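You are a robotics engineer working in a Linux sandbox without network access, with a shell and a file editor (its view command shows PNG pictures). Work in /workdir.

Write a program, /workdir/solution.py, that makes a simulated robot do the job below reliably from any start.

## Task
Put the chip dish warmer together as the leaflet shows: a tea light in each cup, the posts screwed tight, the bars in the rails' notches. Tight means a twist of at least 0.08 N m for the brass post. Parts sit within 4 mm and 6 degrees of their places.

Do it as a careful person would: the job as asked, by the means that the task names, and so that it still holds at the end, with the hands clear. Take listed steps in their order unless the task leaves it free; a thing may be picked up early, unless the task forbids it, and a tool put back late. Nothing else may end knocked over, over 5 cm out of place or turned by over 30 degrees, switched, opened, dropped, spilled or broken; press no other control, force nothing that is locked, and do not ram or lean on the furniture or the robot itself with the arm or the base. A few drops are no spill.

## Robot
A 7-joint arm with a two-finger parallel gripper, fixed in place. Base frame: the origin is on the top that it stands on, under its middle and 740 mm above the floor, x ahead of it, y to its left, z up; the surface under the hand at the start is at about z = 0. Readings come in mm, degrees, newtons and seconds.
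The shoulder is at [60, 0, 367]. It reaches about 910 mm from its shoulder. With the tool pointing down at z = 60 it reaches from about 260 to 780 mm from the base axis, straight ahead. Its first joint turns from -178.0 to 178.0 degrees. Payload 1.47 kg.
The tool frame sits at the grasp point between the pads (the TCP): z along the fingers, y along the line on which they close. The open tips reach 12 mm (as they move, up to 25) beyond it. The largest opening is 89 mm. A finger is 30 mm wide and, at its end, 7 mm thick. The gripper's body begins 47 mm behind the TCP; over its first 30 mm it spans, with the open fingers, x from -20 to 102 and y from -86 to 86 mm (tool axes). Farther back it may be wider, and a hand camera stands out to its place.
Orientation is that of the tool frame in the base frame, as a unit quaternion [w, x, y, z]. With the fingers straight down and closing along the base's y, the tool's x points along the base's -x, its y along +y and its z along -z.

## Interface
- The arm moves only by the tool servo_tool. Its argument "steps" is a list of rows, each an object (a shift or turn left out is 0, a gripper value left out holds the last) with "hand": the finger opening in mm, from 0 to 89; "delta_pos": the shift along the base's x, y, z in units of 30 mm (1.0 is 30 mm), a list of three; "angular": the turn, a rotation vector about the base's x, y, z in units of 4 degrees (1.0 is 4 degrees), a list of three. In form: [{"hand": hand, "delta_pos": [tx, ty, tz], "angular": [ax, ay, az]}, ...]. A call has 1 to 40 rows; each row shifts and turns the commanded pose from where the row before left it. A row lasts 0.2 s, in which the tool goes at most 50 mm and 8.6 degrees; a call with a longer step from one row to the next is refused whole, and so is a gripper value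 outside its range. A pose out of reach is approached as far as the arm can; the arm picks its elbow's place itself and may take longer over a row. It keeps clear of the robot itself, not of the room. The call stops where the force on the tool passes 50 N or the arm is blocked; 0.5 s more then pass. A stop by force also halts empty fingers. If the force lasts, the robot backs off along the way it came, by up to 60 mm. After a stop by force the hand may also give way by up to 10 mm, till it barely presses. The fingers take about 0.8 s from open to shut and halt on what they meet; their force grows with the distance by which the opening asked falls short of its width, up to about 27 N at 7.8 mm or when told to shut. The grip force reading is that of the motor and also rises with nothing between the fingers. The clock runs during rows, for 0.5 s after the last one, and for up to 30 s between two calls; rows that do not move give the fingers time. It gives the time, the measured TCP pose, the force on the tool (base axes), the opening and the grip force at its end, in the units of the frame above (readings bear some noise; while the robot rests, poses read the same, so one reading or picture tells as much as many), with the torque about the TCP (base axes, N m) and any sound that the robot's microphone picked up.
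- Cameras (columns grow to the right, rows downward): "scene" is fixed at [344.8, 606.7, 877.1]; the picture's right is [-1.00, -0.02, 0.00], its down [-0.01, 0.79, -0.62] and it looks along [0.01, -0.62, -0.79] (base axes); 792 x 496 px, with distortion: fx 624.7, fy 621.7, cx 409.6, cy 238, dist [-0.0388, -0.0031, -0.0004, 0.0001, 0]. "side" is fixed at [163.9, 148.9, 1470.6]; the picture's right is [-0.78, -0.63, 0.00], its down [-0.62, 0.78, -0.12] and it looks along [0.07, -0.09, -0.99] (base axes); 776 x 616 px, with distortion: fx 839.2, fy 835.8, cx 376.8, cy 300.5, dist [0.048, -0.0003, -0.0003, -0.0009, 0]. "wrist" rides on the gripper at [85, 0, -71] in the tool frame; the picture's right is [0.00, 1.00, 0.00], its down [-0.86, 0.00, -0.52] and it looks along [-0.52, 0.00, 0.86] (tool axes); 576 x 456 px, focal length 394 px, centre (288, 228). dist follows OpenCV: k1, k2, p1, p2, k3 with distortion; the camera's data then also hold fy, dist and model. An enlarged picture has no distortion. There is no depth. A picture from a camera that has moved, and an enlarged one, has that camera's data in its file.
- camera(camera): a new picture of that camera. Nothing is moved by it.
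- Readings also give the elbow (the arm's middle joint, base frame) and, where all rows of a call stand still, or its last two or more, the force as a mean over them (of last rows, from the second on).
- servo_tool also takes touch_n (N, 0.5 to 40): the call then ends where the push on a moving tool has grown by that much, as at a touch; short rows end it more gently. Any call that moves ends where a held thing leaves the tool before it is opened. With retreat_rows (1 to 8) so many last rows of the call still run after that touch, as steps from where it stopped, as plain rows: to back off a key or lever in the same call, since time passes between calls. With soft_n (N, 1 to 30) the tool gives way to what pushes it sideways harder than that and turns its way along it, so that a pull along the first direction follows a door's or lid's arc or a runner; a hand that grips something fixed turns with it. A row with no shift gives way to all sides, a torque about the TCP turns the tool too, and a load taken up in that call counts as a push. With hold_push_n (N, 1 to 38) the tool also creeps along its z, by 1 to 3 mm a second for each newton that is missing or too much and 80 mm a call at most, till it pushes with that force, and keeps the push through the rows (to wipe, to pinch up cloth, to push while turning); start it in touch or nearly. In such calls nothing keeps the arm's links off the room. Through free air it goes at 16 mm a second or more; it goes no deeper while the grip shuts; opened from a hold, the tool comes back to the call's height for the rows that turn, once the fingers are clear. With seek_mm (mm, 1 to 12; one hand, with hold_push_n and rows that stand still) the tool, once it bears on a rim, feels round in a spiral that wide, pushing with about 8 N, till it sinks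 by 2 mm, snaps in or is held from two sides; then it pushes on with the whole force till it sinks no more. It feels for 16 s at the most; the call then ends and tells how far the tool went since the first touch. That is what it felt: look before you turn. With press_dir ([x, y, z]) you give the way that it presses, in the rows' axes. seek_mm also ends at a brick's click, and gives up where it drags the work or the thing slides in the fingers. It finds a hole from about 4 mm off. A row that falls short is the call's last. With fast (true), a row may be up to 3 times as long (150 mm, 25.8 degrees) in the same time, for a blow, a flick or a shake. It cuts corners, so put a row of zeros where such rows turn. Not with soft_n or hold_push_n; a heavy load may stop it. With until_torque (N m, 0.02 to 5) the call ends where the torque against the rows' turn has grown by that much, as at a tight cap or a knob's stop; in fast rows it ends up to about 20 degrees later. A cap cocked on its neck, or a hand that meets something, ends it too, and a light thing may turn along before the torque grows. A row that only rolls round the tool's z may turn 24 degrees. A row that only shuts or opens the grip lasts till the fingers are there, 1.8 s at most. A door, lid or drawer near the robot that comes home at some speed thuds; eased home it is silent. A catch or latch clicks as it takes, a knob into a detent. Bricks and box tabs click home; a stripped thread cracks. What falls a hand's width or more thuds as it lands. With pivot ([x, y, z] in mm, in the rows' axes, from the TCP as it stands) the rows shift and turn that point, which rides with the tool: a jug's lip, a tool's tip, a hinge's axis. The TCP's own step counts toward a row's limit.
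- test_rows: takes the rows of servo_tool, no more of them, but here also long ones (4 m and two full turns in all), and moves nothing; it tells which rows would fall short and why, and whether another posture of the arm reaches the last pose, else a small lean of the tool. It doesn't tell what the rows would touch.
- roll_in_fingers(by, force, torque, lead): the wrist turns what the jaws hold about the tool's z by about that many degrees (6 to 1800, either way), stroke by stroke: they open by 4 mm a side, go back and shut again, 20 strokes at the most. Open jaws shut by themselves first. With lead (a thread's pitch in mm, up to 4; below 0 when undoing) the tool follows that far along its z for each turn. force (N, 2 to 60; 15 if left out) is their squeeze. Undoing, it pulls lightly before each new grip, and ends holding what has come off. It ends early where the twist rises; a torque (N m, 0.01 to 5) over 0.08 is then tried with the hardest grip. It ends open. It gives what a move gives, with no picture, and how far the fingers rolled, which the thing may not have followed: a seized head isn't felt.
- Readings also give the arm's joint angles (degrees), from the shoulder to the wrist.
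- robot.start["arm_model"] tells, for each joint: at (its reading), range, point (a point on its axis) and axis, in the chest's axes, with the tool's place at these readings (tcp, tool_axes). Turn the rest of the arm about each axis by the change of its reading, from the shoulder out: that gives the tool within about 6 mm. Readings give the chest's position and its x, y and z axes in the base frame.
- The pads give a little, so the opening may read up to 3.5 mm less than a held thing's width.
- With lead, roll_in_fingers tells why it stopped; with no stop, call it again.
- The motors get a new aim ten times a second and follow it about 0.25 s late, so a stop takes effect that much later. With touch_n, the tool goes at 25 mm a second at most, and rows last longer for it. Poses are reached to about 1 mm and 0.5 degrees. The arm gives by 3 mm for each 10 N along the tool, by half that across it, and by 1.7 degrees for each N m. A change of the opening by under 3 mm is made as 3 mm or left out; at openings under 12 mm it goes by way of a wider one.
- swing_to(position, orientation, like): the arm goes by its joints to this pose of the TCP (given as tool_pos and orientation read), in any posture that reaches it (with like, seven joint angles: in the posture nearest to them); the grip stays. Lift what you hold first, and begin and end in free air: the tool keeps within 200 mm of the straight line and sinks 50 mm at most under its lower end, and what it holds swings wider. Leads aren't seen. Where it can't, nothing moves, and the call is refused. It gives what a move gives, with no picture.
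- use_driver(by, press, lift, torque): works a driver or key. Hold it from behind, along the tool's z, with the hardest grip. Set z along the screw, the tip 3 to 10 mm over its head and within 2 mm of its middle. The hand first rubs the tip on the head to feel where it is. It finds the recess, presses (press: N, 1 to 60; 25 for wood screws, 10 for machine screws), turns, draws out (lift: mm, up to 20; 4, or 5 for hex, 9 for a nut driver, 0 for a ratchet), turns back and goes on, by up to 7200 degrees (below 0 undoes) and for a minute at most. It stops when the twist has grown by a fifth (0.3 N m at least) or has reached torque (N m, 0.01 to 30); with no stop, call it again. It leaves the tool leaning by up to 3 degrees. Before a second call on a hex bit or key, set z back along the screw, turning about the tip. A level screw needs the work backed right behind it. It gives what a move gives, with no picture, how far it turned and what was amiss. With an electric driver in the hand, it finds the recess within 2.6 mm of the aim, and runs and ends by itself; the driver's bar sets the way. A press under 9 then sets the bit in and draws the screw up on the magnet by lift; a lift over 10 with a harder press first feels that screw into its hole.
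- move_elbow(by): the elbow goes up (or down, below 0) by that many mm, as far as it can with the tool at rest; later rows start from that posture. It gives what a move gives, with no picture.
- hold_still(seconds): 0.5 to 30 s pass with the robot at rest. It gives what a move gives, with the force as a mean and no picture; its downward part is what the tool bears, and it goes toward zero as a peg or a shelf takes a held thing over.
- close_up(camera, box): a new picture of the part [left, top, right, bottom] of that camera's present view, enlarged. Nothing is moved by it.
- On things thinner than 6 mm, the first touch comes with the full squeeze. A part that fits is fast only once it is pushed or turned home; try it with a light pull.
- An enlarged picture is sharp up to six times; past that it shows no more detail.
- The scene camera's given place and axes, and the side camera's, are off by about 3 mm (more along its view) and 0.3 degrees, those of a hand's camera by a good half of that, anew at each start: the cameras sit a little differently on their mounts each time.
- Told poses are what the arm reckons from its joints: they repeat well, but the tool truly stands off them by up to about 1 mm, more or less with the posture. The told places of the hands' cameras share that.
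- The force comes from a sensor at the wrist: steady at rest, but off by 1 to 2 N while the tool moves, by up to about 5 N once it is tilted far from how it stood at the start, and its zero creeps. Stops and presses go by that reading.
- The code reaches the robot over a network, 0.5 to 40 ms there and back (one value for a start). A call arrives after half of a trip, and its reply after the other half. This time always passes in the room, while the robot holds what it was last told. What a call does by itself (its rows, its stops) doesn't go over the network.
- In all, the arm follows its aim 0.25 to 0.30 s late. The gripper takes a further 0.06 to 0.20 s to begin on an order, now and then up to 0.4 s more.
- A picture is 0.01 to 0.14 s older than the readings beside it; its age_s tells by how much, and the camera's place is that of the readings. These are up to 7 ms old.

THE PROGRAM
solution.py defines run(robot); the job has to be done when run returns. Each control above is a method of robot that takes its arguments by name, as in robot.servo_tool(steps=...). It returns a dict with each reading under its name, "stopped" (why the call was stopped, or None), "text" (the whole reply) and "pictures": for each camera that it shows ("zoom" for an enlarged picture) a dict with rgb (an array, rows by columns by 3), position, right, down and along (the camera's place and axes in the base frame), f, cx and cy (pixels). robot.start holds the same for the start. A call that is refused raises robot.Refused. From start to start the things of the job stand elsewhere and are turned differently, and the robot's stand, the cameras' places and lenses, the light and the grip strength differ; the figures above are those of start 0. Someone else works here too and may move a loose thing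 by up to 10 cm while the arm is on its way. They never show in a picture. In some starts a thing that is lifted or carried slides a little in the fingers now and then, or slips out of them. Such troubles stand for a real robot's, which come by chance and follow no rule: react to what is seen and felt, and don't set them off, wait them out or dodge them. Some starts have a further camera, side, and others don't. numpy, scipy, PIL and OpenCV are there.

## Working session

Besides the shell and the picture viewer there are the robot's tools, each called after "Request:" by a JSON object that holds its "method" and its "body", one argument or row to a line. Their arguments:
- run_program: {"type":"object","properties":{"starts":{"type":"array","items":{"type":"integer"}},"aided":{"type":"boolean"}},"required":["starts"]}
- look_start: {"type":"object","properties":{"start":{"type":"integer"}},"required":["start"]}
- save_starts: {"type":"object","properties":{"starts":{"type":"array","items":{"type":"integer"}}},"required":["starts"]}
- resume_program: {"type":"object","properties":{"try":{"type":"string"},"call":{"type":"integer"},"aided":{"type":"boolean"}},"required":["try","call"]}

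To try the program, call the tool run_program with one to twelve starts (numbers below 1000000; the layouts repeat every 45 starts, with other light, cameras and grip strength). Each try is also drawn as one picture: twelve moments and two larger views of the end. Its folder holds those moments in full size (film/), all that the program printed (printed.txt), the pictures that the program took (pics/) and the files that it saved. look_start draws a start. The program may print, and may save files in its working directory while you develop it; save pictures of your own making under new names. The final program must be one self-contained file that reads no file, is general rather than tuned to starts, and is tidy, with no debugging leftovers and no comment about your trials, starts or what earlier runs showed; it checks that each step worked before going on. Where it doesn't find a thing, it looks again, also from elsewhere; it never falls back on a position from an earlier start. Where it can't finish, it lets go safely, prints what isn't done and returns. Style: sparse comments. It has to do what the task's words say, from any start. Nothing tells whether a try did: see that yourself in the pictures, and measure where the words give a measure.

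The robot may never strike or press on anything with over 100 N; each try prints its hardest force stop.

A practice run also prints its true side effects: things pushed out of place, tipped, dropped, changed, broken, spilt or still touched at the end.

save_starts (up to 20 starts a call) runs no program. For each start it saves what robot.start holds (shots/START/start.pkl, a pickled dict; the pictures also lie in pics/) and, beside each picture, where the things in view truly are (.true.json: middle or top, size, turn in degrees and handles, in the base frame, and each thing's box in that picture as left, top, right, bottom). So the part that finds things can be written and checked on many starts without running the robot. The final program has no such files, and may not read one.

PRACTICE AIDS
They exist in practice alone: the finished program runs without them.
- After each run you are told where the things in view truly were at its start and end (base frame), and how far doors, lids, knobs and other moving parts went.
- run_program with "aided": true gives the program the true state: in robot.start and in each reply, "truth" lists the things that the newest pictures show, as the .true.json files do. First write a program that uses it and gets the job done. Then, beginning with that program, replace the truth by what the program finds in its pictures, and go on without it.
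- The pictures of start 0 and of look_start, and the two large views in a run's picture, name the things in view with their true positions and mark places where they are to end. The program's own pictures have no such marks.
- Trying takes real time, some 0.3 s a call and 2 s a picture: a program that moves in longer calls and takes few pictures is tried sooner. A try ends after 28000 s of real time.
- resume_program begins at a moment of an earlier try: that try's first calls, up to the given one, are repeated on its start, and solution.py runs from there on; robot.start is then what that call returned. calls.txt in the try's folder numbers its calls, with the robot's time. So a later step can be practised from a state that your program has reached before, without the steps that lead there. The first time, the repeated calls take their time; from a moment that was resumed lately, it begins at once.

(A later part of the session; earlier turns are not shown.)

```bash
cd /workdir && cat src/i_handle.py
```

```text
# ---------------------------------------------------------------- handling things

SURVEY = [(255, 135), (275, -70), (0, -10), (-280, -60), (-280, 90)]
OUTSKIRTS = [(400, 0), (330, 270), (120, 260), (100, -130), (-120, -130), (-450, 0), (-420, 180)]
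OVERHEAD = 45.0

Load = collections.namedtuple("Load", "thing held width")


class Handler:
    """Looks for things, picks them up and sets them down."""

    def __init__(self, robot):
        self.robot, self.arm = robot, Arm(robot)
        self.room = self.load = self.grasp = None

    def route(self, goal, width):
        """The lowest path to the goal on which the hand and its load stay clear."""
        arm, room = self.arm, self.room
        skip = [self.load.thing] if self.load else []
        lowest_part = self.load.held(self.load.thing.shape.skin) if self.load else fingers(round(width)).corners

        def spare(tools):
            return min(room.clearance(tools, width, skip),
                       room.distance(np.vstack([t(lowest_part) for t in tools]), skip).min())

        wanted = min(11, spare([arm.aim]) - 2, spare([goal]) - 2)
        nearest = min(215, across(wrist_of(arm.aim)) - 3, across(wrist_of(goal)) - 3)
        lowest = min(arm.aim.p[2], goal.p[2])
        if across(goal.p - arm.aim.p) > 30:
            lowest += max(0, OVERHEAD - min(t.at_height(lowest)(lowest_part)[:, 2].min() for t in (arm.aim, goal)))
        best = (min(wanted, 2) - 1, None)
        for rise, bulge in sorted(itertools.product((0, 25, 50, 80, 120, 170, 240), (0, 30, 70, 130)), key=sum):
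            for path in arcs(arm.aim, goal, lowest + rise, bulge):
                tools = in_steps(arm.aim, path, 25) or [goal]
                if best[0] < wanted and min(across(wrist_of(t)) for t in tools) >= nearest:
                    best = max(best, (spare(tools) - (rise + bulge) / 100, path), key=first)
        return best[1]

    def regroup(self, goal, onward, rolling, unease):
        """Rises and swings to a posture high over the goal, if one promises less unease than this; True if it did."""
        arm, linkage, way = self.arm, self.arm.linkage, heading(goal.p - SHOULDER)
        hub = Pose(SHOULDER + turn(Z, way) @ (340, 0, -50), facing(way))
        postures = linkage.postures(hub)
        costs = linkage.forecast(postures, hub, arcs(hub, goal, goal.p[2] + 40)[0] + onward, rolling)
        costs += np.abs(postures - arm.joints).max(1) / 150
        better = [postures[k] for k in np.argsort(costs)[:6] if costs[k] < unease - 1]
        if not better:
            return False
        outward = (arm.aim.p - SHOULDER) * [1, 1, 0]
        high = arm.aim.shifted(-max(0, across(outward) - 480) * unit(outward)).at_height(max(arm.aim.p[2], hub.p[2]))
        arm.follow(self.route(high, arm.width) or [high], rest=1)
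        return arm.tool.p[2] > 200 and any(arm.swing(hub, posture) for posture in better)

    def travel(self, goal, hand=None, onward=(), rolling=False):
        """Goes to the goal, in a posture that also serves for the poses that are to follow."""
        arm, onward = self.arm, list(onward)
        width, bearable = max(hand or 0, arm.width), 9 if self.load else 2.5

        def outlook(path):
            return arm.linkage.forecast(arm.joints[None], arm.aim, path + onward, rolling)[0]

        path = self.route(goal, width)
        unease = outlook(path) if path else math.inf
        for _ in range(2):
            if unease > bearable:
                self.regroup(goal, onward, rolling, unease)
                path = self.route(goal, width)
            stopped = arm.follow(path, hand=hand, rest=2) if path else "the way is blocked"
            if stopped and "blocked" not in stopped and "out of reach" not in stopped:
                break
            unease = math.inf if stopped else outlook([])
            if unease < 2 * bearable:
                break
        if stopped:
            raise Setback(stopped)
        arm.settle()

    def look(self):
        return self.arm.view(*self.arm.picture())

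    def picture_of(self, point, distance=340.0, twist=0.0):
        """A picture of the point from as straight above as the arm can take it."""
        options = []
        for lean, side in itertools.product(range(25, -31, -5), (0, -30, 30, -60, 60, -90, 90)):
            R = facing(heading(point - SHOULDER) + twist + side, lean)
            tool = Pose(point - R @ self.arm.mount((0, 0, distance)), R)
            options.append((strain(tool) + abs(lean - 20) / 20 + abs(side) / 60, tool))
        for cost, tool in sorted(options, key=first):
            if cost < math.inf and self.room.clearance([tool], 89) > 15:
                self.travel(tool, hand=89)
                return self.arm.picture()
        raise Setback("no place to look from")

    def fit_plate(self, view, afresh=False):
        """The plate's pose: near the known one, or wherever the view shows it."""
        room, starts = self.room, [self.room.plate.pose]
        if afresh:
            starts += [fit(PLATE, start, [view], (8, 8, 0.3, 0.05, 0.05, 3))[1]
                       for start in starts + find_plate(view, room.plate.pose)]
            if len(room.installed(RAIL)) == 2:  # they hide most of the plate's outline
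                score, pose = best_fit(BOTH_RAILS, starts, [view.without(room.installed(BAR))],
                                       (3, 3, 0.3, 0.05, 0.05, 1.5))
                if score > 0.3:
                    return pose
        view = view.without(room.placed([room.plate]))
        score, pose = best_fit(PLATE_FACE, starts, [view], (2, 2, 0.2, 0.03, 0.03, 0.7), reach=1.6)
        if score < (0.23 if afresh else 0.15) or filled(PLATE_FACE, pose, [view])[0] < 0.75:
            raise Setback("the plate is not where it was")
        return pose

    def take_stock(self, views):
        """Adds the missing parts that the views show."""
        room = self.room
        for shape, count in COUNTS.items():
            missing = count - sum(t.shape is shape for t in room.things)
            if missing > 0:
                known = room.placed([] if shape is BAR else [room.plate]) + room.fixtures()[:2]
                room.things += detect(shape, [view.without(known) for view in views], room, missing)

    def search(self, near, shape=None):
        """Looks round, beginning at this point, till no part is missing or one of this shape is at hand."""
        room = self.room
        spots = [sorted((room.board((u, v, 0)) for u, v in group), key=lambda p: np.linalg.norm(p - near))
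                 for group in (SURVEY, OUTSKIRTS)]
        for point in [near] + spots[0] + spots[1]:
            if len(room.things) >= sum(COUNTS.values()) or room.loose(shape):
                return
            with contextlib.suppress(Setback):
                self.take_stock([self.arm.view(*self.picture_of(point))])

    def refit(self, thing, views):
        """Measures the thing anew; forgets it if it has gone, or has moved between the views."""
        room, shape = self.room, thing.shape
        starts = resting_poses(shape, spot_of(shape, thing.pose), views[0], room) + [(thing.pose, TILTED)]
        pose = fit_resting(shape, starts, views, room)[1]
        if not all(plausible(shape, fit(shape, pose, [view], SNUG, reach=1.0)[0], pose, [view]) for view in views):
            room.things.remove(thing)
            raise Setback(f"the {shape.name} is not where it was")
        thing.pose = pose

    def straddle(self, thing, places):
        """Brings the fingers round the thing so that it can go to one of the places."""
        arm, now, from_above = self.arm, None, []
        if thing.shape is POST and not upright(thing.pose):  # seen end on, its ends look alike
            from_above = [arm.view(*self.picture_of(thing.pose.p, 190))]
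            self.refit(thing, from_above)
        for _ in range(4):
            _, tool, details = best_grasp(self.room, thing, places, now)
            if tool is None:
                raise Setback(f"no way to take the {thing.shape.name}")
            width, opening, release = details
            if now and backed(tool).near(now, 10, 9):
                break
            self.grasp, onward = tool, [tool] + arcs(tool, release, release.p[2] + 45)[0]
            self.travel(backed(tool), opening, onward, rolling=to_be_screwed(thing))
            self.refit(thing, [self.look()] + from_above)
            now = arm.aim
        else:
            raise Setback(f"the {thing.shape.name} can't be made out")
        arm.move([backed(tool, 34), tool], step=5, hand=opening, touch_n=6)
        arm.align(tool, 0.4 if to_be_screwed(thing) else 1.3)
        held = arm.tool.inv() * thing.pose
        held.p[1] = (tool.inv() * thing.pose).p[1]
        self.load = Load(thing, held, width)

    def pick(self, thing, places):
        self.straddle(thing, places)
        arm, low, unloaded = self.arm, self.arm.aim, self.arm.force[2]
        arm.move([low.shifted(20 * Z)], step=10, hand=0, wait=2)
        if not self.holding():
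            raise Setback(f"the grip missed the {thing.shape.name}")
        if unloaded - arm.force[2] > 9:
            arm.follow([low], step=4)
            self.let_go(self.load.width + 12)
            raise Setback(f"the {thing.shape.name} is stuck")
        self.grasp = None

    def holding(self):
        return abs(self.arm.width - self.load.width) < 3.6

    def carry(self, places, height):
        """Takes the load to so high over the best of the places; returns that place and the opening for it."""
        thing, held, width = self.load
        _, place, opening = best_release(self.room, thing, held.shifted(1.5 * Z), width, places, self.arm.aim)
        if place is None:
            raise Setback(f"no way to set the {thing.shape.name} down")
        tool = place * held.inv()
        self.travel(tool.shifted(height * Z), onward=[tool], rolling=to_be_screwed(thing))
        return place, min(opening, width + 15)

    def refit_load(self, view):
        """Measures how the load sits between the fingers."""
        (thing, held, width), tool = self.load, self.arm.tool
        if not self.holding():
            raise Setback(f"the {thing.shape.name} has slipped out")
        view = view.without([(t.shape, t.pose) for t in self.room.things if t.shape is thing.shape and t is not thing])
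        fits = []
        for share, slack in ((1.0, (2, 0.7, 0.7, 0.3, 0.7, 0.3)), (0.88, (6, 0.7, 5, 1.5, 8, 1.5))):
            score, pose = fit(thing.shape, tool * held, [view], slack, tool.R, reach=slack[0])
            fits.append((share * score, pose))
        score, pose = max(fits, key=first)
        if score > 0.15:
            self.load = Load(thing, tool.inv() * pose, width)
        thing.pose = tool * self.load.held

    def lower(self, place, height, tolerance=0.4):
        """Lowers the load onto its place, feeling its way for the last `height`; returns how far it stays above."""
        arm, tool = self.arm, place * self.load.held.inv()
        arm.move([tool.shifted((height + 3) * Z)], step=5, touch_n=8)
        arm.align(tool, tolerance)
        stopped = arm.follow([arm.aim.shifted(-(height + 5.5) * Z)], step=1.8, touch_n=4)
        if not self.holding():
            raise Setback(stopped or "the load has slipped out")
        return arm.tool.p[2] - tool.p[2]

    def let_go(self, opening):
        arm, load = self.arm, self.load
        load.thing.pose, self.load = arm.tool * load.held, None
        arm.follow([backed(arm.aim)], step=15, hand=opening, wait=2, rest=1)

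    def set_down(self, places):
        place, opening = self.carry(places, 25)
        self.refit_load(self.look())
        self.lower(place, 3, tolerance=2)
        self.let_go(opening)

    def relocate(self, thing, places):
        self.pick(thing, places)
        self.set_down(places)
```

```bash
cd /workdir && cat src/j_job.py
```

```text
# ---------------------------------------------------------------- the job

SEATS = ([(CUP, flat(x, 0, 7)) for x in RINGS] + [(LIGHT, flat(x, 0, 13.5)) for x in RINGS]
         + [(POST, flat(x, y, 32.5)) for x, y in STUDS] + [(RAIL, seat) for seat in RAIL_SEATS]
         + [(BAR, flat(x, 0, 65.7, 90)) for x in sorted(NOTCHES, key=abs)])
# How far over its seat each part is let go or begins to thread, and how far it is lowered into it before that.
SHORT = {CUP: 0.0, LIGHT: 2.5, POST: 3.8, RAIL: 0.0, BAR: 0.0}
ENTRY = {CUP: 3.0, LIGHT: 7.5, POST: 8.2, RAIL: 15.0, BAR: 8.0}
STROKE, TIGHT = 240.0, 0.16
TOO_HARD = 22


class Job(Handler):
    def assemble(self):
        self.persist(self.survey)
        self.persist(self.slide_plate)
        for _ in range(3):
            for shape, seat in self.open_seats():
                self.persist(self.install, shape, seat)
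            self.persist(self.inspect)
            if not self.open_seats():
                return

    def open_seats(self):
        things = self.room.things if self.room else []
        return [(shape, seat) for shape, seat in SEATS if not any(t.seat is seat for t in things)]

    def persist(self, step, *arguments):
        for _ in range(7):
            try:
                return step(*arguments)
            except Setback as setback:
                print(f"Trying again: {setback}.")
                if self.grasp:
                    self.room.failed_grasps.append(self.grasp)
                    self.grasp = None
                with contextlib.suppress(Setback):
                    self.recover()
        raise Setback("too many setbacks")

    def free_hand(self):
        """Sets down what the hand holds and draws it back."""
        arm, room = self.arm, self.room
        if self.load and self.holding():
            thing = self.load.thing
            with contextlib.suppress(Setback):
                arm.move([arm.aim.shifted(20 * Z)], step=10)
                thing.pose = arm.tool * self.load.held
                self.set_down(resting_places(room, thing))
        if self.load and self.holding():
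            arm.follow([arm.aim.at_height(TABLE_TOP)], step=4, touch_n=5)
        if self.load:
            room.things.remove(self.load.thing)
            opening, self.load = max(self.load.width, arm.width) + 9, None
            arm.follow([], hand=min(opening, 89))
        if arm.tool.p[2] < 130:
            arm.move([backed(arm.aim, 30)], step=15)

    def recover(self):
        """Frees the hand and looks anew at everything near it."""
        if self.room is None:
            return
        room, spot = self.room, self.arm.tool.p * [1, 1, 0] + BOARD_TOP * Z
        self.free_hand()
        view = self.arm.view(*self.picture_of(spot, 300))
        over_plate = self.measure_plate()
        room.things = [t for t in room.things if t.seat or not view.sees(t.pose(t.shape.skin)).all()]
        for shape, seat in self.open_seats():
            if seat in room.tried_seats:
                self.verify(shape, seat, over_plate)
        self.take_stock([view])

    def survey(self):
        """Finds the plate, roughly with the scene camera, and then everything with the wrist camera."""
        arm, self.room = self.arm, None
        picture = self.robot.camera(camera="scene")["pictures"]["scene"]
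        plates = find_plate(View(picture, camera_of(picture)))
        try:
            if not plates:
                raise Setback("the plate doesn't show")
            self.room = Room(plates[0])
            pictures = [self.picture_of(self.room.board((u, v, 0))) for u, v in SURVEY]
            arm.calibrate(pictures)
            views = [arm.view(*picture) for picture in pictures]
            self.room = Room(self.fit_plate(views[SURVEY.index((0, -10))], afresh=True))
        except Setback:
            self.room = None
            aside = Pose(R=turn(Z, -35 if arm.aim.p[1] > 0 else 35)) * arm.aim
            arm.move([arm.aim.at_height(350), aside.at_height(350)])
            raise
        self.take_stock(views)
        self.search(self.room.board((*OUTSKIRTS[0], 0)))

    def measure_plate(self):
        view = self.arm.view(*self.picture_of(self.room.plate.pose.p, 280))
        self.room.move_plate(self.fit_plate(view, afresh=True))
        return view

    def slide_plate(self):
        """Drags the plate clear of the robot's stand, by one of its far studs and then the other."""
        room = self.room
        goal, blocking = plate_shift(room)
        if goal is None:
            return
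        for thing in blocking:
            self.relocate(thing, resting_places(room, thing, away_from=goal))
        for _ in range(6):
            left, stud = max((across(goal(stud) - room.plate.pose(stud)), stud)
                             for stud in ((-STUD_X, -STUD_Y, 0), (STUD_X, -STUD_Y, 0)))
            if left < 5:
                return
            self.drag(stud, goal(stud))
            self.measure_plate()
        raise Setback("the plate doesn't follow")

    def drag(self, stud, target):
        """Pinches the stud, with the fingers closing along its way, and takes it to the target."""
        arm, room, width = self.arm, self.room, 2 * STUD.solids[0].radius
        way, height = heading(target - room.plate.pose(stud)), (tip_depth(width) + 2) * Z
        tool = min((Pose(room.plate.pose(stud) + height, facing(way + side)) for side in (90, -90)), key=strain)
        self.travel(backed(tool), width + 22, onward=[tool, tool.shifted(target - room.plate.pose(stud))])
        room.move_plate(self.fit_plate(self.look()))
        tool = Pose(room.plate.pose(stud) + height, tool.R)
        arm.move([backed(tool, 18), tool], step=5, touch_n=6)
        arm.move([], hand=0)
        if abs(arm.width - width) < 3.6:
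            end = Pose((*target[:2], tool.p[2]), tool.R)
            with contextlib.suppress(Setback):
                arm.move([end], step=4, rest=2)
                arm.align(end, 1.5)
        arm.move([backed(arm.aim)], step=15, hand=width + 22, wait=2)

    def install(self, shape, seat):
        """Fetches the handiest part of this shape, standing it up or moving it into the open first if need be."""
        room = self.room
        self.search(room.plate.pose.p, shape)
        self.tighten_posts_on_studs()
        if (shape, seat) not in self.open_seats():
            return
        if not room.loose(shape):
            raise Setback(f"no {shape.name} is to be seen")
        strays = [t for t in room.things if not t.seat and room.support(t.pose.p) > BOARD_TOP + 5]
        for thing in strays:
            if thing.shape is not shape:
                self.relocate(thing, resting_places(room, thing))

        def next_step(thing):
            if upright(thing.pose) or shape is BAR:
                places = seat_places(thing, room.plate.pose * seat.shifted(SHORT[shape] * Z))
            else:
                places = free_places(room, thing)
            return best_grasp(room, thing, places)[0], thing, places

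        things = [t for t in strays if t.shape is shape] or room.loose(shape)
        for _ in range(7):
            for group in ([t for t in things if upright(t.pose)], things):
                cost, thing, places = min(map(next_step, group), key=first, default=NOTHING)
                if cost <= TOO_HARD:
                    break
            if cost > TOO_HARD:
                _, thing, places = min(((best_grasp(room, t, places)[0], t, places) for t in things
                                        for places in [resting_places(room, t)]), key=first)
                self.relocate(thing, places)
            elif upright(thing.pose) or shape is BAR:
                self.pick(thing, places)
                return self.insert(seat, places)
            else:
                self.relocate(thing, places)
                thing.pose = flat(*thing.pose.p[:2], BOARD_TOP - shape.bounds.low[2], heading(thing.pose.R[:, 0]))
            things = [thing]
        raise Setback(f"the {shape.name} can't be brought to its place")

    def tighten_posts_on_studs(self):
        """A post that already stands on a stud may be fast to it, so it isn't lifted."""
        for thing, (shape, seat) in itertools.product(self.room.loose(POST), self.open_seats()):
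            home = self.room.plate.pose * seat
            if shape is POST and upright(thing.pose) and across(thing.pose.p - home.p) < 12:
                thing.pose = home
                self.straddle(thing, turned_places(POST, home))
                self.finish(seat, self.load.width + 15)

    def aim_at(self, shape, place):
        """Measures the load and what it goes onto; returns the corrected place."""
        room, view = self.room, self.look()
        seat = room.plate.pose.inv() * place
        self.refit_load(view)
        room.move_plate(self.fit_plate(view))
        place = room.plate.pose * seat
        if shape is POST:
            guides = [(STUD, room.plate.pose * flat(*seat.p[:2], 0))]
        else:
            under = {LIGHT: CUP, BAR: RAIL}.get(shape)
            guides = [(under, t.pose) for t in room.things
                      if t.shape is under and t.seat and across(t.pose.p - place.p) < under.radius]
        view, shifts = view.without([(shape, self.load.thing.pose)]), []
        for guide, expected in guides:
            score, pose = fit(guide, expected, [view], (1.5, 1.5, 0.2, 0.05, 0.05, 0.2), reach=1.6)
            shifts += [pose.p - expected.p] * (score > 0.25)
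        return place.shifted(np.mean(shifts or [0 * Z], axis=0) * [1, 1, 0])

    def insert(self, seat, places):
        thing, arm, room = self.load.thing, self.arm, self.room
        shape = thing.shape
        room.tried_seats += [seat] * (shape is not POST)
        for _ in range(3):
            place, opening = self.carry(places, ENTRY[shape] + 27)
            place = self.aim_at(shape, place)
            places, home = [(0, place)], (place * self.load.held.inv()).p[2] + max(ENTRY[shape] / 2, 2.2)
            self.lower(place, ENTRY[shape])
            if arm.tool.p[2] > home:
                arm.call("servo_tool", steps=[{}] * 3, hold_push_n=6, seek_mm=3, press_dir=[0, 0, -1])
            if arm.tool.p[2] < home:
                break
            arm.move([arm.aim.shifted(15 * Z)], step=10)
        else:
            raise Setback(f"the {shape.name} won't go in")
        self.finish(seat, opening)

    def finish(self, seat, opening):
        """Leaves the load at its seat, screwed tight if it is a post."""
        room, thing = self.room, self.load.thing
        tight = thing.shape is not POST or self.screw()
        self.let_go(opening)
        if not tight:
            raise Setback("the post won't tighten")
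        room.tried_seats.append(seat)
        if not self.verify(thing.shape, seat, self.look()):
            raise Setback(f"the {thing.shape.name} doesn't sit right")

    def screw(self):
        """Turns the post down in strokes and then in small steps, reading the twist at rest. Ends open."""
        arm, start, tight = self.arm, self.arm.joints[6], False
        pressing = arm.tool.p - 0.5 * Z
        go_back = functools.partial(arm.roll, at=pressing + 1.5 * Z, per_row=23, hand=self.load.width + 8, wait=2)
        for _ in range(9):
            if go_back(-STROKE / 2 - arm.joints[6]):
                return False
            idle = arm.torque[2]
            stopped = arm.roll(STROKE, pressing, 12, hand=0, wait=1, until_torque=0.08)
            for _ in range(8 if stopped and "torque" in stopped else 0):
                stopped = arm.roll(6, arm.aim.p, 2, rest=2)
                tight = arm.torque[2] - idle > TIGHT
                if tight or stopped:
                    break
            if tight or stopped or not self.holding():
                break
        go_back(start - arm.joints[6])
        return tight

    def verify(self, shape, seat, view):
        """Notes what the view shows at a seat: the part in its place (True), a loose one astray, or none."""
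        room, home = self.room, self.room.plate.pose * seat
        room.things = [t for t in room.things if t.shape is not shape or across(t.pose.p - home.p) > 15]
        view = view.without([(t.shape, t.pose) for t in room.things if t.pose.p[2] > home.p[2] + 3])
        tight = fit(shape, home, [view], (1.5, 1.5, 0.7, 0.5, 0.5, 0.5), reach=2)
        loose = fit(shape, home, [view], (6, 6, 6, 8, 8, 8), reach=6)
        score, pose = loose if 0.85 * loose[0] > tight[0] + 0.03 else tight
        if score < 0.18 or not coloured(shape, score, filled(shape, pose, [view])[0]):
            return False
        sits = pose.near(home, 4, 5)
        room.things.append(Thing(shape, home, seat) if sits else Thing(shape, pose))
        return sits

    def inspect(self):
        view = self.measure_plate()
        for shape, seat in SEATS:
            if shape is BAR:
                self.verify(shape, seat, view)

    def withdraw(self):
        arm = self.arm
        with contextlib.suppress(Setback, self.robot.Refused):
            if self.room:
                self.free_hand()
            arm.move([arm.aim.at_height(max(arm.aim.p[2], 220))])


def run(robot):
    job = Job(robot)
    try:
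        job.assemble()
    except (Setback, robot.Refused) as trouble:
        print(f"Stopping: {trouble}.")
    job.withdraw()
    missing = collections.Counter(shape.name for shape, _ in job.open_seats())
    print("Not installed: " + ", ".join(f"{n} x {name}" for name, n in missing.items()) if missing else "All assembled.")
```

```bash
cd /workdir && cat tools.py dev_hook.py dev_c.py off.py mock.py res.py t26.py
```

```text
import pickle, json, numpy as np, cv2
def load(s): return pickle.load(open(f'/workdir/shots/{s}/start.pkl','rb'))
def sheet(ims, cols, path, size=None):
    if size: ims=[cv2.resize(i,size,interpolation=cv2.INTER_AREA) for i in ims]
    h=max(i.shape[0] for i in ims); w=max(i.shape[1] for i in ims)
    rows=(len(ims)+cols-1)//cols
    out=np.zeros((rows*h,cols*w,3),np.uint8)
    for k,i in enumerate(ims):
        out[k//cols*h:k//cols*h+i.shape[0],k%cols*w:k%cols*w+i.shape[1]]=i
    cv2.imwrite(path,out[:,:,::-1])
def truth(s):
    T={}
    for c in ('scene','side','wrist'):
        for t in json.load(open(f'/workdir/shots/{s}/pics/000_{c}.true.json'))['things']:
            T[(t['name'],tuple(t['centre']))]=t
    return list(T.values())
def proj(p,P):
    d=np.asarray(P,float)-p['position']; z=d@p['along']; x=d@p['right']/z; y=d@p['down']/z
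    if 'dist' in p:
        k1,k2,p1,p2,k3=p['dist']; r=x*x+y*y; g=1+r*(k1+r*(k2+r*k3))
        x,y=x*g+2*p1*x*y+p2*(r+2*x*x), y*g+p1*(r+2*y*y)+2*p2*x*y
    return np.stack([p['f']*x+p['cx'],p.get('fy',p['f'])*y+p['cy']],-1)
def ortho(p,x0,x1,y0,y1,z,res):
    X,Y=np.meshgrid(np.arange(x0,x1,res),np.arange(y1,y0,-res))
    uv=proj(p,np.stack([X,Y,X*0+z],-1)).astype(np.float32)
    return cv2.remap(p['rgb'],uv[...,0],uv[...,1],cv2.INTER_LINEAR)
def loadpic(f):
    p={k:(np.array(v) if isinstance(v,list) else v) for k,v in json.load(open(f[:-4]+'.json')).items()}
    p['rgb']=cv2.imread(f)[:,:,::-1].copy(); return p
def ortho2(p,o,yaw,u0,u1,v0,v1,z,res,grid=10):
    U,V=np.meshgrid(np.arange(u0,u1,res),np.arange(v1,v0,-res)); c,s=np.cos(np.radians(yaw)),np.sin(np.radians(yaw))
    uv=proj(p,np.stack([o[0]+c*U-s*V,o[1]+s*U+c*V,U*0+z],-1)).astype(np.float32)
    im=cv2.remap(p['rgb'],uv[...,0],uv[...,1],cv2.INTER_LINEAR)
    if grid:
        for u in range(int(np.ceil(u0/grid))*grid,int(u1),grid):
            x=int(round((u-u0)/res)); cv2.line(im,(x,0),(x,8),(0,255,255),1)
            if u%(grid*2)==0: cv2.putText(im,str(u),(x-8,20),0,.35,(0,255,255),1)
        for v in range(int(np.ceil(v0/grid))*grid,int(v1),grid):
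            y=int(round((v1-v)/res)); cv2.line(im,(0,y),(8,y),(0,255,255),1)
            if v%(grid*2)==0: cv2.putText(im,str(v),(10,y+4),0,.35,(0,255,255),1)
    return im
def ray(p,u,v):
    d=p['along']+p['right']*(u-p['cx'])/p['f']+p['down']*(v-p['cy'])/p.get('fy',p['f']); return d/np.linalg.norm(d)
def tri(obs):
    A=np.zeros((3,3));b=np.zeros(3)
    for p,u,v in obs:
        d=ray(p,u,v); M=np.eye(3)-np.outer(d,d); A+=M; b+=M@p['position']
    return np.linalg.solve(A,b)
def onz(p,u,v,z):
    d=ray(p,u,v); return p['position']+d*(z-p['position'][2])/d[2]
def source(*names):
    import glob
    return ''.join(open(f).read() for f in sorted(glob.glob('/workdir/src/*.py')) if not names or f.split('/')[-1][0] in names)
def draw(G,im,view,shape,pose,col=(0,255,255),k=2,step=1.5):
    sp,n,o=G['outline'](shape,pose,view)
    for u,v in view.project(sp): cv2.circle(im,(int(((u+.5)*k-.5)*8),int(((v+.5)*k-.5)*8)),4,col,-1,cv2.LINE_AA,3)
def big(p,k=2,g=.7): return cv2.resize((255*(p['rgb']/255.)**g).astype(np.uint8),None,fx=k,fy=k,interpolation=cv2.INTER_CUBIC)
def build(*extra):
    open('/workdir/solution.py','w').write(source()+''.join(open('/workdir/'+e).read() for e in extra))
def sub(f,*pairs):
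    f='/workdir/src/'+[x for x in __import__('os').listdir('/workdir/src') if x[0]==f][0] if len(f)==1 else f
    s=open(f).read()
    for a,b in zip(pairs[::2],pairs[1::2]):
        assert s.count(a)==1,(f,a,s.count(a))
        s=s.replace(a,b)
    open(f,'w').write(s)
def resume(run,call,*extra):
    st=pickle.load(open(f'/workdir/runs/{run}/state{call}.pkl','rb'))
    open('/workdir/solution.py','w').write(source()+f'\nSTATE={st!r}\nCALL0={call}\n'+''.join(open('/workdir/'+e).read() for e in ('dev_hook.py',)+extra))
def shots(run,pick=None,cols=4,size=(480,380)):
    import glob
    fs=sorted(glob.glob(f'/workdir/runs/{run}/o[0-9]*.jpg'))
    if pick: fs=[f for f in fs if pick(int(f.split('/')[-1][1:5]))]
    sheet([cv2.imread(f)[:,:,::-1] for f in fs],cols,'/workdir/v/a.png',size); return len(fs)

# ---- development hooks
import pickle, time as _time, traceback, builtins
LOGF=[]
def print(*a,**k):
    if SPY is None: return builtins.print(*a,**k)
    if not LOGF: LOGF.append(open('log.txt','a',buffering=1))
    builtins.print(*a,file=LOGF[0])
    if str(a[0])[:6] in ('Trying','Stoppi','All as','Not in'): builtins.print(f'#{SPY.n}',*a)
NAME={'candle cup':CUP,'tea light':LIGHT,'brass post':POST,'notched rail':RAIL,'grid bar':BAR}
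BYNAME={s.name:s for s in COUNTS}
class Spy:
    def __init__(s,r): s.r=r; s.start=r.start; s.Refused=r.Refused; s.n=globals().get('CALL0',0); s.truth=r.start.get('truth'); s.t=r.start.get('time',0)
    def __getattr__(s,k):
        f=getattr(s.r,k)
        def g(**kw):
            w0=_time.time(); t0=s.t
            try: r=f(**kw)
            except s.Refused as e: print(f'  #{s.n} REFUSED',k,str(e)[:250]); raise
            if any('out of reach' in q for q in r): print(f'  #{s.n+1} REACH',np.round(r['joint angles']),r['elbow'],[l for l in r['text'].split(chr(10)) if 'out of reach' in l][0][:250])
            s.n+=1; s.t=r.get('time',s.t); c=COST.setdefault(k,[0,0,0]); c[0]+=1; c[1]+=s.t-t0; c[2]+=_time.time()-w0
            if k=='roll_in_fingers': print(f'  #{s.n} roll',r.get('fingers rolled'),r.get('strokes'),r['tool_pos'],r['wrist_torque'],np.round(r['joint angles']))
            if 'sound' in str(r.get('text')) or 'hear' in str(r.get('text')): print(f'  #{s.n} SOUND',[l for l in r['text'].split(chr(10)) if 'sound' in l or 'hear' in l])
            if r.get('truth'): s.truth=r['truth']
            if r.get('stopped') and "row's line" not in r['stopped'] and 'torque grew' not in r['stopped']: print(f'  #{s.n} {k} stopped:',r['stopped'][:110],r.get('wrist_force'))
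            return r
        return g
COST={}; SPY=None; SHOTS=[]
ARM0={'arm_model': {'at': [83.47, -43.63, -62.46, 126.07, -38.42, 80.31, -143.16], 'range': [[-175.0, 175.0], [-116.0, 118.0], [-175.0, 175.0], [-3.0, 181.0], [-175.0, 175.0], [-95.0, 178.0], [-175.0, 175.0]], 'point': [[60.0, 0.0, 0.0], [60.0, 0.0, 0.0], [37.0, -200.9, 212.1], [85.3, -188.7, 228.9], [392.5, -18.7, 231.1], [392.5, -18.7, 231.1], [453.4, 26.8, 134.1]], 'axis': [[0.0, 0.0, 1.0], [-0.9935, 0.1137, 0.0], [-0.0784, -0.6855, 0.7238], [-0.3865, 0.6902, 0.6118], [0.789, 0.591, -0.1683], [-0.5996, 0.8003, -0.001], [0.0006, -0.0008, -1.0]], 'slides': [False, False, False, False, False, False, False], 'tcp': [453.5, 26.7, -15.7], 'tool_axes': [[-1.0, 0.0, -0.0006], [0.0, 1.0, -0.0008], [0.0006, -0.0008, -1.0]]}, 'chest position': [0.1, -0.0, 367.0]}
def err(shape,pose):
    T=[t for t in (SPY.truth or []) if NAME.get(t['name']) is shape]
    if not T: return ''
    t=min(T,key=lambda t:np.linalg.norm(t['centre']-pose.p))
    return f"e{(pose.p-t['centre']).round(1)} tilt {angle_between(pose.R[:,2],Z):.0f}/{t['tilt']}"
def overlay(view,items,label):
    im=np.ascontiguousarray((255*(view.rgb/255.)**.7).astype(np.uint8))
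    for sh,pose in items:
        for u,v in view.project(outline(sh,pose,view)[0]): cv2.circle(im,(int(u+.5),int(v+.5)),0,(0,255,255),-1)
    cv2.putText(im,f'{SPY.n} {label}',(4,16),0,.55,(255,0,255),2)
    cv2.imwrite(f'o{SPY.n:04d}_{len(SHOTS)}.jpg',im[:,:,::-1],[1,93]); SHOTS.append(1)
def snapshot(job,label):
    r=job.room; P=lambda p: None if p is None else (p.p.tolist(),p.R.tolist())
    st=dict(call=SPY.n,plate=P(r.plate.pose),board=P(r.board),mount=P(job.arm.mount),aim=P(job.arm.aim),
        things=[(t.shape.name,P(t.pose),P(t.seat)) for t in r.things],load=job.load and (r.things.index(job.load[0]),P(job.load[1]),job.load[2]))
    pickle.dump(st,open(f'state{SPY.n}.pkl','wb')); print(f'-- #{SPY.n} t={SPY.t:.0f} {label}')
def restore(robot,st):
    P=lambda p: None if p is None else Pose(*p)
    if 'arm_model' not in robot.start: robot.start=dict(robot.start,**ARM0)
    if 'wrist' not in (robot.start.get('pictures') or {}):
        robot.start=dict(robot.start); robot.start['pictures']={'wrist':dict(position=[0,0,0],right=X,down=Y,along=Z)}
    job=Job(robot); job.room=r=Room(P(st['plate'])); r.board=P(st['board']); job.arm.mount=P(st['mount']); job.arm.aim=P(st['aim'])
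    for n,p,s in st['things']:
        t=Thing(BYNAME[n],P(p)); t.seat=s and min((q for sh,q in SEATS if sh is t.shape),key=lambda q:np.linalg.norm(q.p-s[0])); r.things.append(t)
    if st['load']: job.load=Load(r.things[st['load'][0]],P(st['load'][1]),(*st['load'],22)[2])
    return job
def after(cls,name,post):
    f=getattr(cls,name)
    def g(self,*a,**k):
        r=f(self,*a,**k); post(self,r,*a); return r
    setattr(cls,name,g)
LAST={}; INDEX=[]
def _index(s,r):
    INDEX.append(dict(call=SPY.n,tool=(r[1].p,r[1].R),width=r[2],mount=(s.mount.p,s.mount.R),truth=SPY.truth,pic={k:(cv2.imencode('.png',v)[1] if k=='rgb' else v) for k,v in r[0].items()}))
    pickle.dump(INDEX[-1],open(f'view{SPY.n:04d}.pkl','wb'))
after(Arm,'picture',_index)
after(Handler,'look',lambda s,r: LAST.update(view=r))
def sf(sh,p,v): return f's{fit(sh,p,[v],(.05,)*6,reach=.6)[0]:.2f} f{filled(sh,p,[v])[0]:.2f}'
def _refit(s,r,t,vs): print(f'  #{SPY.n} refit',t.shape.name,err(t.shape,t.pose),*[sf(t.shape,t.pose,v) for v in vs],f'pin {pin_score(t.pose,vs):.2f}' if t.shape is POST and not upright(t.pose) else ''); overlay(vs[0],[(t.shape,t.pose)],'refit')
after(Handler,'refit',_refit)
_rl=Handler.refit_load
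def _refit_load(s,view):
    h0=s.load[1]; _rl(s,view); t,h,_=s.load
    print(f'  #{SPY.n} load',t.shape.name,'shift',(h.p-h0.p).round(1),turn_vector(h.R@h0.R.T).round(1),err(t.shape,s.arm.tool*h),'w',s.arm.width,sf(t.shape,s.arm.tool*h,view))
    overlay(view,[(t.shape,s.arm.tool*h),(PLATE_FACE,s.room.plate.pose)],'load')
Handler.refit_load=_refit_load
def _fp(s,r,view,*a):
    print(f'  #{SPY.n} plate',s.room.plate.pose.local(r.p).round(1),round(heading(r.R[:,0])-heading(s.room.plate.pose.R[:,0]),2),sf(PLATE_FACE,r,view.without(s.room.placed([s.room.plate]))))
    if not s.load: overlay(view,[(PLATE_FACE,r)],'plate')
after(Handler,'fit_plate',_fp)
after(Handler,'lower',lambda s,r,*a: print(f'  #{SPY.n} above {r:.1f} F',s.arm.force,'J',np.round(s.arm.reply['joint angles'])))
_sw=Arm.swing
def _swing(s,goal,like):
    j,t=s.joints,SPY.t; r=_sw(s,goal,like); print(f'  #{SPY.n} SWING',r,j.round(),'->',s.joints.round(),'off',np.abs(s.joints-like).max().round(),f'{SPY.t-t:.0f}s w{s.width:.0f}'); return r
Arm.swing=_swing
_fo=Arm.follow
def _follow(s,path,*a,**k):
    q=s.joints[None]
    for p in in_steps(s.aim,path,30,6): q=s.linkage.toward(q,p)
    j=s.joints; r=_fo(s,path,*a,**k)
    if np.abs(q[0]-s.joints).max()>15 and not r: print(f'  #{SPY.n} MISPREDICT',j.round(),'->',s.joints.round(),'foreseen',q[0].round())
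    return r
Arm.follow=_follow
after(Handler,'pick',lambda s,r,t,*a: print(f'  #{SPY.n} picked {t.shape.name} at {t.pose.p.round()} lean {math.degrees(math.asin(s.arm.tool.R[2,0])):.0f} twist {twist_of(s.arm.tool):.0f} w {s.arm.width} Fz {s.arm.force[2]}'))
after(Handler,'set_down',lambda s,r,*a: snapshot(s,'set down'))
for _n in ('survey','slide_plate','insert','recover'): after(Job,_n,lambda s,r,*a,_n=_n: s.room and snapshot(s,_n))
after(Handler,'take_stock',lambda s,r,vs: (print('  stock',[(t.shape.name[:3],*t.pose.p.round().astype(int).tolist()) for t in s.room.things if not t.seat] if len(vs)==1 else len(s.room.things)),[overlay(v,s.room.placed(),'stock') for v in vs]))
_st=Arm.settle
def _settle(s):
    if not s.tool.near(s.aim,2,1.2): print(f'  #{SPY.n} RESYNC',(s.tool.p-s.aim.p).round(1),turn_vector(s.tool.R@s.aim.R.T).round(1),np.round(s.joints))
    _st(s)
Arm.settle=_settle
after(Job,'drag',lambda s,r,*a: print(f'  #{SPY.n} dragged',a))
ROLLS=[]
after(Arm,'roll',lambda s,r,by,*a: ROLLS.append(f"{by:.0f}:{s.torque[2]:.2f}"+(f"!J{s.joints[6]:.0f}" if r else '')))
after(Job,'screw',lambda s,r: (print(f"  #{SPY.n} screwed",r,' '.join(ROLLS),np.round(s.arm.joints),'elbow',round(s.arm.reply['elbow'][2])),ROLLS.clear()))
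def _verify(s,r,sh,seat,v):
    p=s.room.plate.pose*seat; sc,q=fit(sh,p,[v],(3,3,3,4,4,4),reach=3)
    print(f'  #{SPY.n} seated',sh.name,r,f'{sc:.2f} f{filled(sh,q,[v])[0]:.2f}',p.local(q.p).round(1),turn_vector(p.R.T@q.R).round(1),err(sh,p)); overlay(v,[(sh,q)],'seated')
after(Job,'verify',_verify)
_run=run
def report(): print({k:np.round(v).tolist() for k,v in COST.items()},'cpu',round(_time.process_time()))
def run(robot): _run(spy(robot)); report()
def spy(robot):
    global SPY; SPY=Spy(robot); np.set_printoptions(suppress=True,linewidth=200); return SPY
def run(robot):
    if robot.start["time"]<1: return _run(spy(robot)),report()
    job=restore(spy(robot),STATE)
    job.survey=job.slide_plate=lambda: None
    if 'SETUP' in globals(): SETUP(job)
    try: job.assemble()
    except Setback as e: print('STOP',e)
    job.withdraw(); print([s.name for s,_ in job.open_seats()]); report()
from tools import *
G={}; exec(source()+open('dev_hook.py').read(),G); globals().update(G)
import time,glob
np.set_printoptions(suppress=True,linewidth=200)
def job_at(run,call):
    st=pickle.load(open(f'runs/{run}/state{call}.pkl','rb'))
    class R: start=load(0)
    return restore(R,st)
def view_at(run,call,mount=None):
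    d=pickle.load(open(f'runs/{run}/view{call:04d}.pkl','rb')); p=dict(d['pic']); p['rgb']=cv2.imdecode(p['rgb'],1); tool=Pose(*d['tool'])
    return View(p,tool*(mount or Pose(*d['mount']))).without([(fingers(round(d['width'])),tool),(STAND,Pose())]),tool,d
import sys,time
from tools import *
G={}; exec(source(),G); globals().update(G)
import t11
np.set_printoptions(suppress=True,linewidth=200)
LOG=[]; U=[]
class MArm(Arm):
    def __init__(s):
        Arm.__init__(s,type('R',(),dict(start=load(0),Refused=KeyError))); s.rows_n=0
    def follow(s,path,step=49.,hand=None,wait=0,rest=0,**o):
        s.rows_n+=len(in_steps(s.aim,path,step))+wait+rest+2.5
        q=s.joints[None]; L=s.linkage
        for p in in_steps(s.aim,path,25,4.3):
            q=L.toward(q,p); m=np.minimum(q-L.low,L.high-q)[0]
            if np.delete(m,3).min()<3: LOG.append(f' LIMIT{q[0].round()}'); break
        s.joints=q[0]
        if path: s.aim=s.tool=path[-1]
        if hand is not None: s.width=s.job.load.width if hand==0 else hand
    def call(s,c,**k):
        if c=='swing_to': w,x,y,z=k['orientation']; s.aim=s.tool=Pose(k['position'],Rotation.from_quat([x,y,z,w]).as_matrix()); LOG.append('LOADSWING' if s.job.load else 'UNWIND'); LOG.append(f"[{np.abs(k['like']-s.joints).max():.0f}]"); s.joints=np.array(k['like']); return True
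    def picture(s): return ()
    def view(s): return None
    def settle(s): U.append(s.linkage.unease(s.joints[None])[0])
class MJob(Job):
    def __init__(s,room): s.arm=MArm(); s.arm.job=s; s.room=room; s.load=s.grasp=None; s.robot=s.arm.robot
    def survey(s): s.picture_of(s.room.board((-280,90,0)))
    def look(s): pass
    def refit(s,t,v): pass
    def refit_load(s,v): s.load.thing.pose=s.arm.tool*s.load.held
    def aim_at(s,sh,p): return p
    def verify(s,sh,seat,v):
        t=min(s.room.loose(sh),key=lambda t:across(t.pose.p-s.room.plate.pose(seat.p))); t.seat=seat; t.pose=s.room.plate.pose*seat; return True
    def screw(s): LOG.append(f"E{np.abs(s.arm.joints[[1,5]]).max():.0f}"); return True
    def inspect(s): s.picture_of(s.room.plate.pose.p,280)
    def recover(s): raise KeyError('recover')
    def lower(s,place,h,tolerance=0): s.arm.follow([place*s.load.held.inv()]); s.arm.settle(); return 0
    def let_go(s,o): LOG.append(f'>l{math.degrees(math.asin(s.arm.tool.R[2,0])):.0f},t{twist_of(s.arm.tool):.0f},o{o-s.load.width}'); Job.let_go(s,o)
    def pick(s,t,*a):
        r=Job.pick(s,t,*a); LOG.append(f' {t.shape.name[:3]}'+(f'(l{math.degrees(math.asin(s.arm.tool.R[2,0])):.0f},t{twist_of(s.arm.tool):.0f})')); return r
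    def slide_plate(s):
        room=s.room; goal,bl=plate_shift(room)
        if goal is None: return
        for t in bl: assert s.relocate(t,resting_places(room,t,away_from=goal))
        for stud in ((-STUD_X,-STUD_Y,0),(STUD_X,-STUD_Y,0)):
            way=heading(goal(stud)-room.plate.pose(stud))
            tool=min((Pose(room.plate.pose(stud)+26.7*Z,facing(way+side)) for side in (90,-90)),key=strain)
            s.travel(backed(tool),28,[tool]); LOG.append(f' drag({across(goal(stud)-room.plate.pose(stud)):.0f},t{twist_of(tool):.0f},c{room.clearance([tool,Pose((*goal(stud)[:2],tool.p[2]),tool.R)],28,[room.plate]):.0f})')
        room.move_plate(goal); LOG.append(' SLIDE')
def room_of(s):
    room=Room(t11.plate_of(s)); room.plate.pose=Pose(room.plate.pose.p,room.plate.pose.R); room.board=Pose(room.board.p,room.board.R)
    for t in t11.room_of(s).things: room.things.append(Thing({x.name:x for x in COUNTS}[t.shape.name],Pose(t.pose.p,t.pose.R)))
    p=load(s)['pictures']['scene']; v=View(p,camera_of(p))
    for t in room.loose(POST):
        if upright(t.pose): continue
        def sc(q):
            a=fit(POST,q,[v],(1.5,1.5,.5,.5,.5,1),reach=2); return a[0]*filled(POST,a[1],[v])[0]
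        t.pose=max((t.pose,t.pose.turned(Z,180)),key=sc)
    return room
if __name__=='__main__':
  for s in map(int,sys.argv[1:]):
    LOG.clear(); U.clear(); t=time.time(); job=MJob(room_of(s)); job.search=lambda *a: None
    try: job.assemble(); res='ok'
    except (KeyError,Setback) as e: res='FAIL '+str(e)
    print(s,res,len(job.room.things),f'{time.time()-t:.0f}s rows {job.arm.rows_n*.2:.0f}s picks {sum(x[0]==" " for x in LOG)} unwinds {LOG.count("UNWIND")}+{LOG.count("LOADSWING")} limits {sum("LIMIT" in x for x in LOG)} U {np.sort(U)[-3:].round(1)} {[x for x in LOG if x[0]==chr(69)]}',''.join(LOG) if len(sys.argv)<6 or res!='ok' else '',flush=True)
import sys,glob,re
for pat in sys.argv[1:]:
  for d in sorted(glob.glob(f'runs/{pat}*')):
    print('==',d)
    for l in open((glob.glob(d+'/log.txt')+[d+'/printed.txt'])[0]):
        l=l.rstrip()
        m=re.search(r'e\[\s*(\S+)\s+(\S+)\s+(\S+?)\s*\]',l)
        big=m and max(abs(float(x)) for x in m.groups())>2.2
        a=re.search(r'above (\S+)',l)
        sh=re.search(r'shift \[\s*(\S+)\s+(\S+)\s+(\S+?)\s*\]',l)
        pl=re.search(r'plate \[\s*(\S+)\s+(\S+)',l)
        sc=re.search(r' s(0\.\d+)|True (0\.\d+)',l)
        if (big or any(k in l for k in ('Trying','Stopping','stopped','SWING','MISPRED','False','NO WAY','SOUND','ssembled','nstalled','cpu','Error','line ','stock','screwed','survey','slide','RESYNC','REFUSED','REACH','dragged')) or a and abs(float(a[1]))>2 
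            or sh and max(abs(float(x)) for x in sh.groups())>2.5 or pl and max(abs(float(x)) for x in pl.groups())>2.5 or sc and float(sc[1] or sc[2])<0.24): print(l[:230])
from off import *
job=job_at('042_start75',273); room=job.room
t=room.loose(POST)[0]; print(t.pose.p.round(1),t.pose.R.round(2),room.board.local(t.pose.p).round(1),room.board.local(t.pose((0,0,32))).round(1))
pl=resting_places(room,t); print(len(pl),sorted(round(c,1) for c,_ in pl)[:5])
for cost,tool,w in sorted(grasps(POST,t.pose),key=first):
    if w>60 and cost<12:
        skin,needed=hand_skin(w)
        way = [backed(tool, by) for by in (0, 15, 30, BACK_OFF)]
        s9,n9=hand_skin(w+9)
        print(round(cost,1),w,tool.p.round(1),'low',(tool(skin)[:,2]-needed).min().round(1),'cl',room.clearance([tool],w,[t]).round(1),room.clearance(way,w+9,[t]).round(1),(POST.distance(t.pose.local(tool(s9)))-n9).min().round(1))
print(best_grasp(room,t,pl))
```

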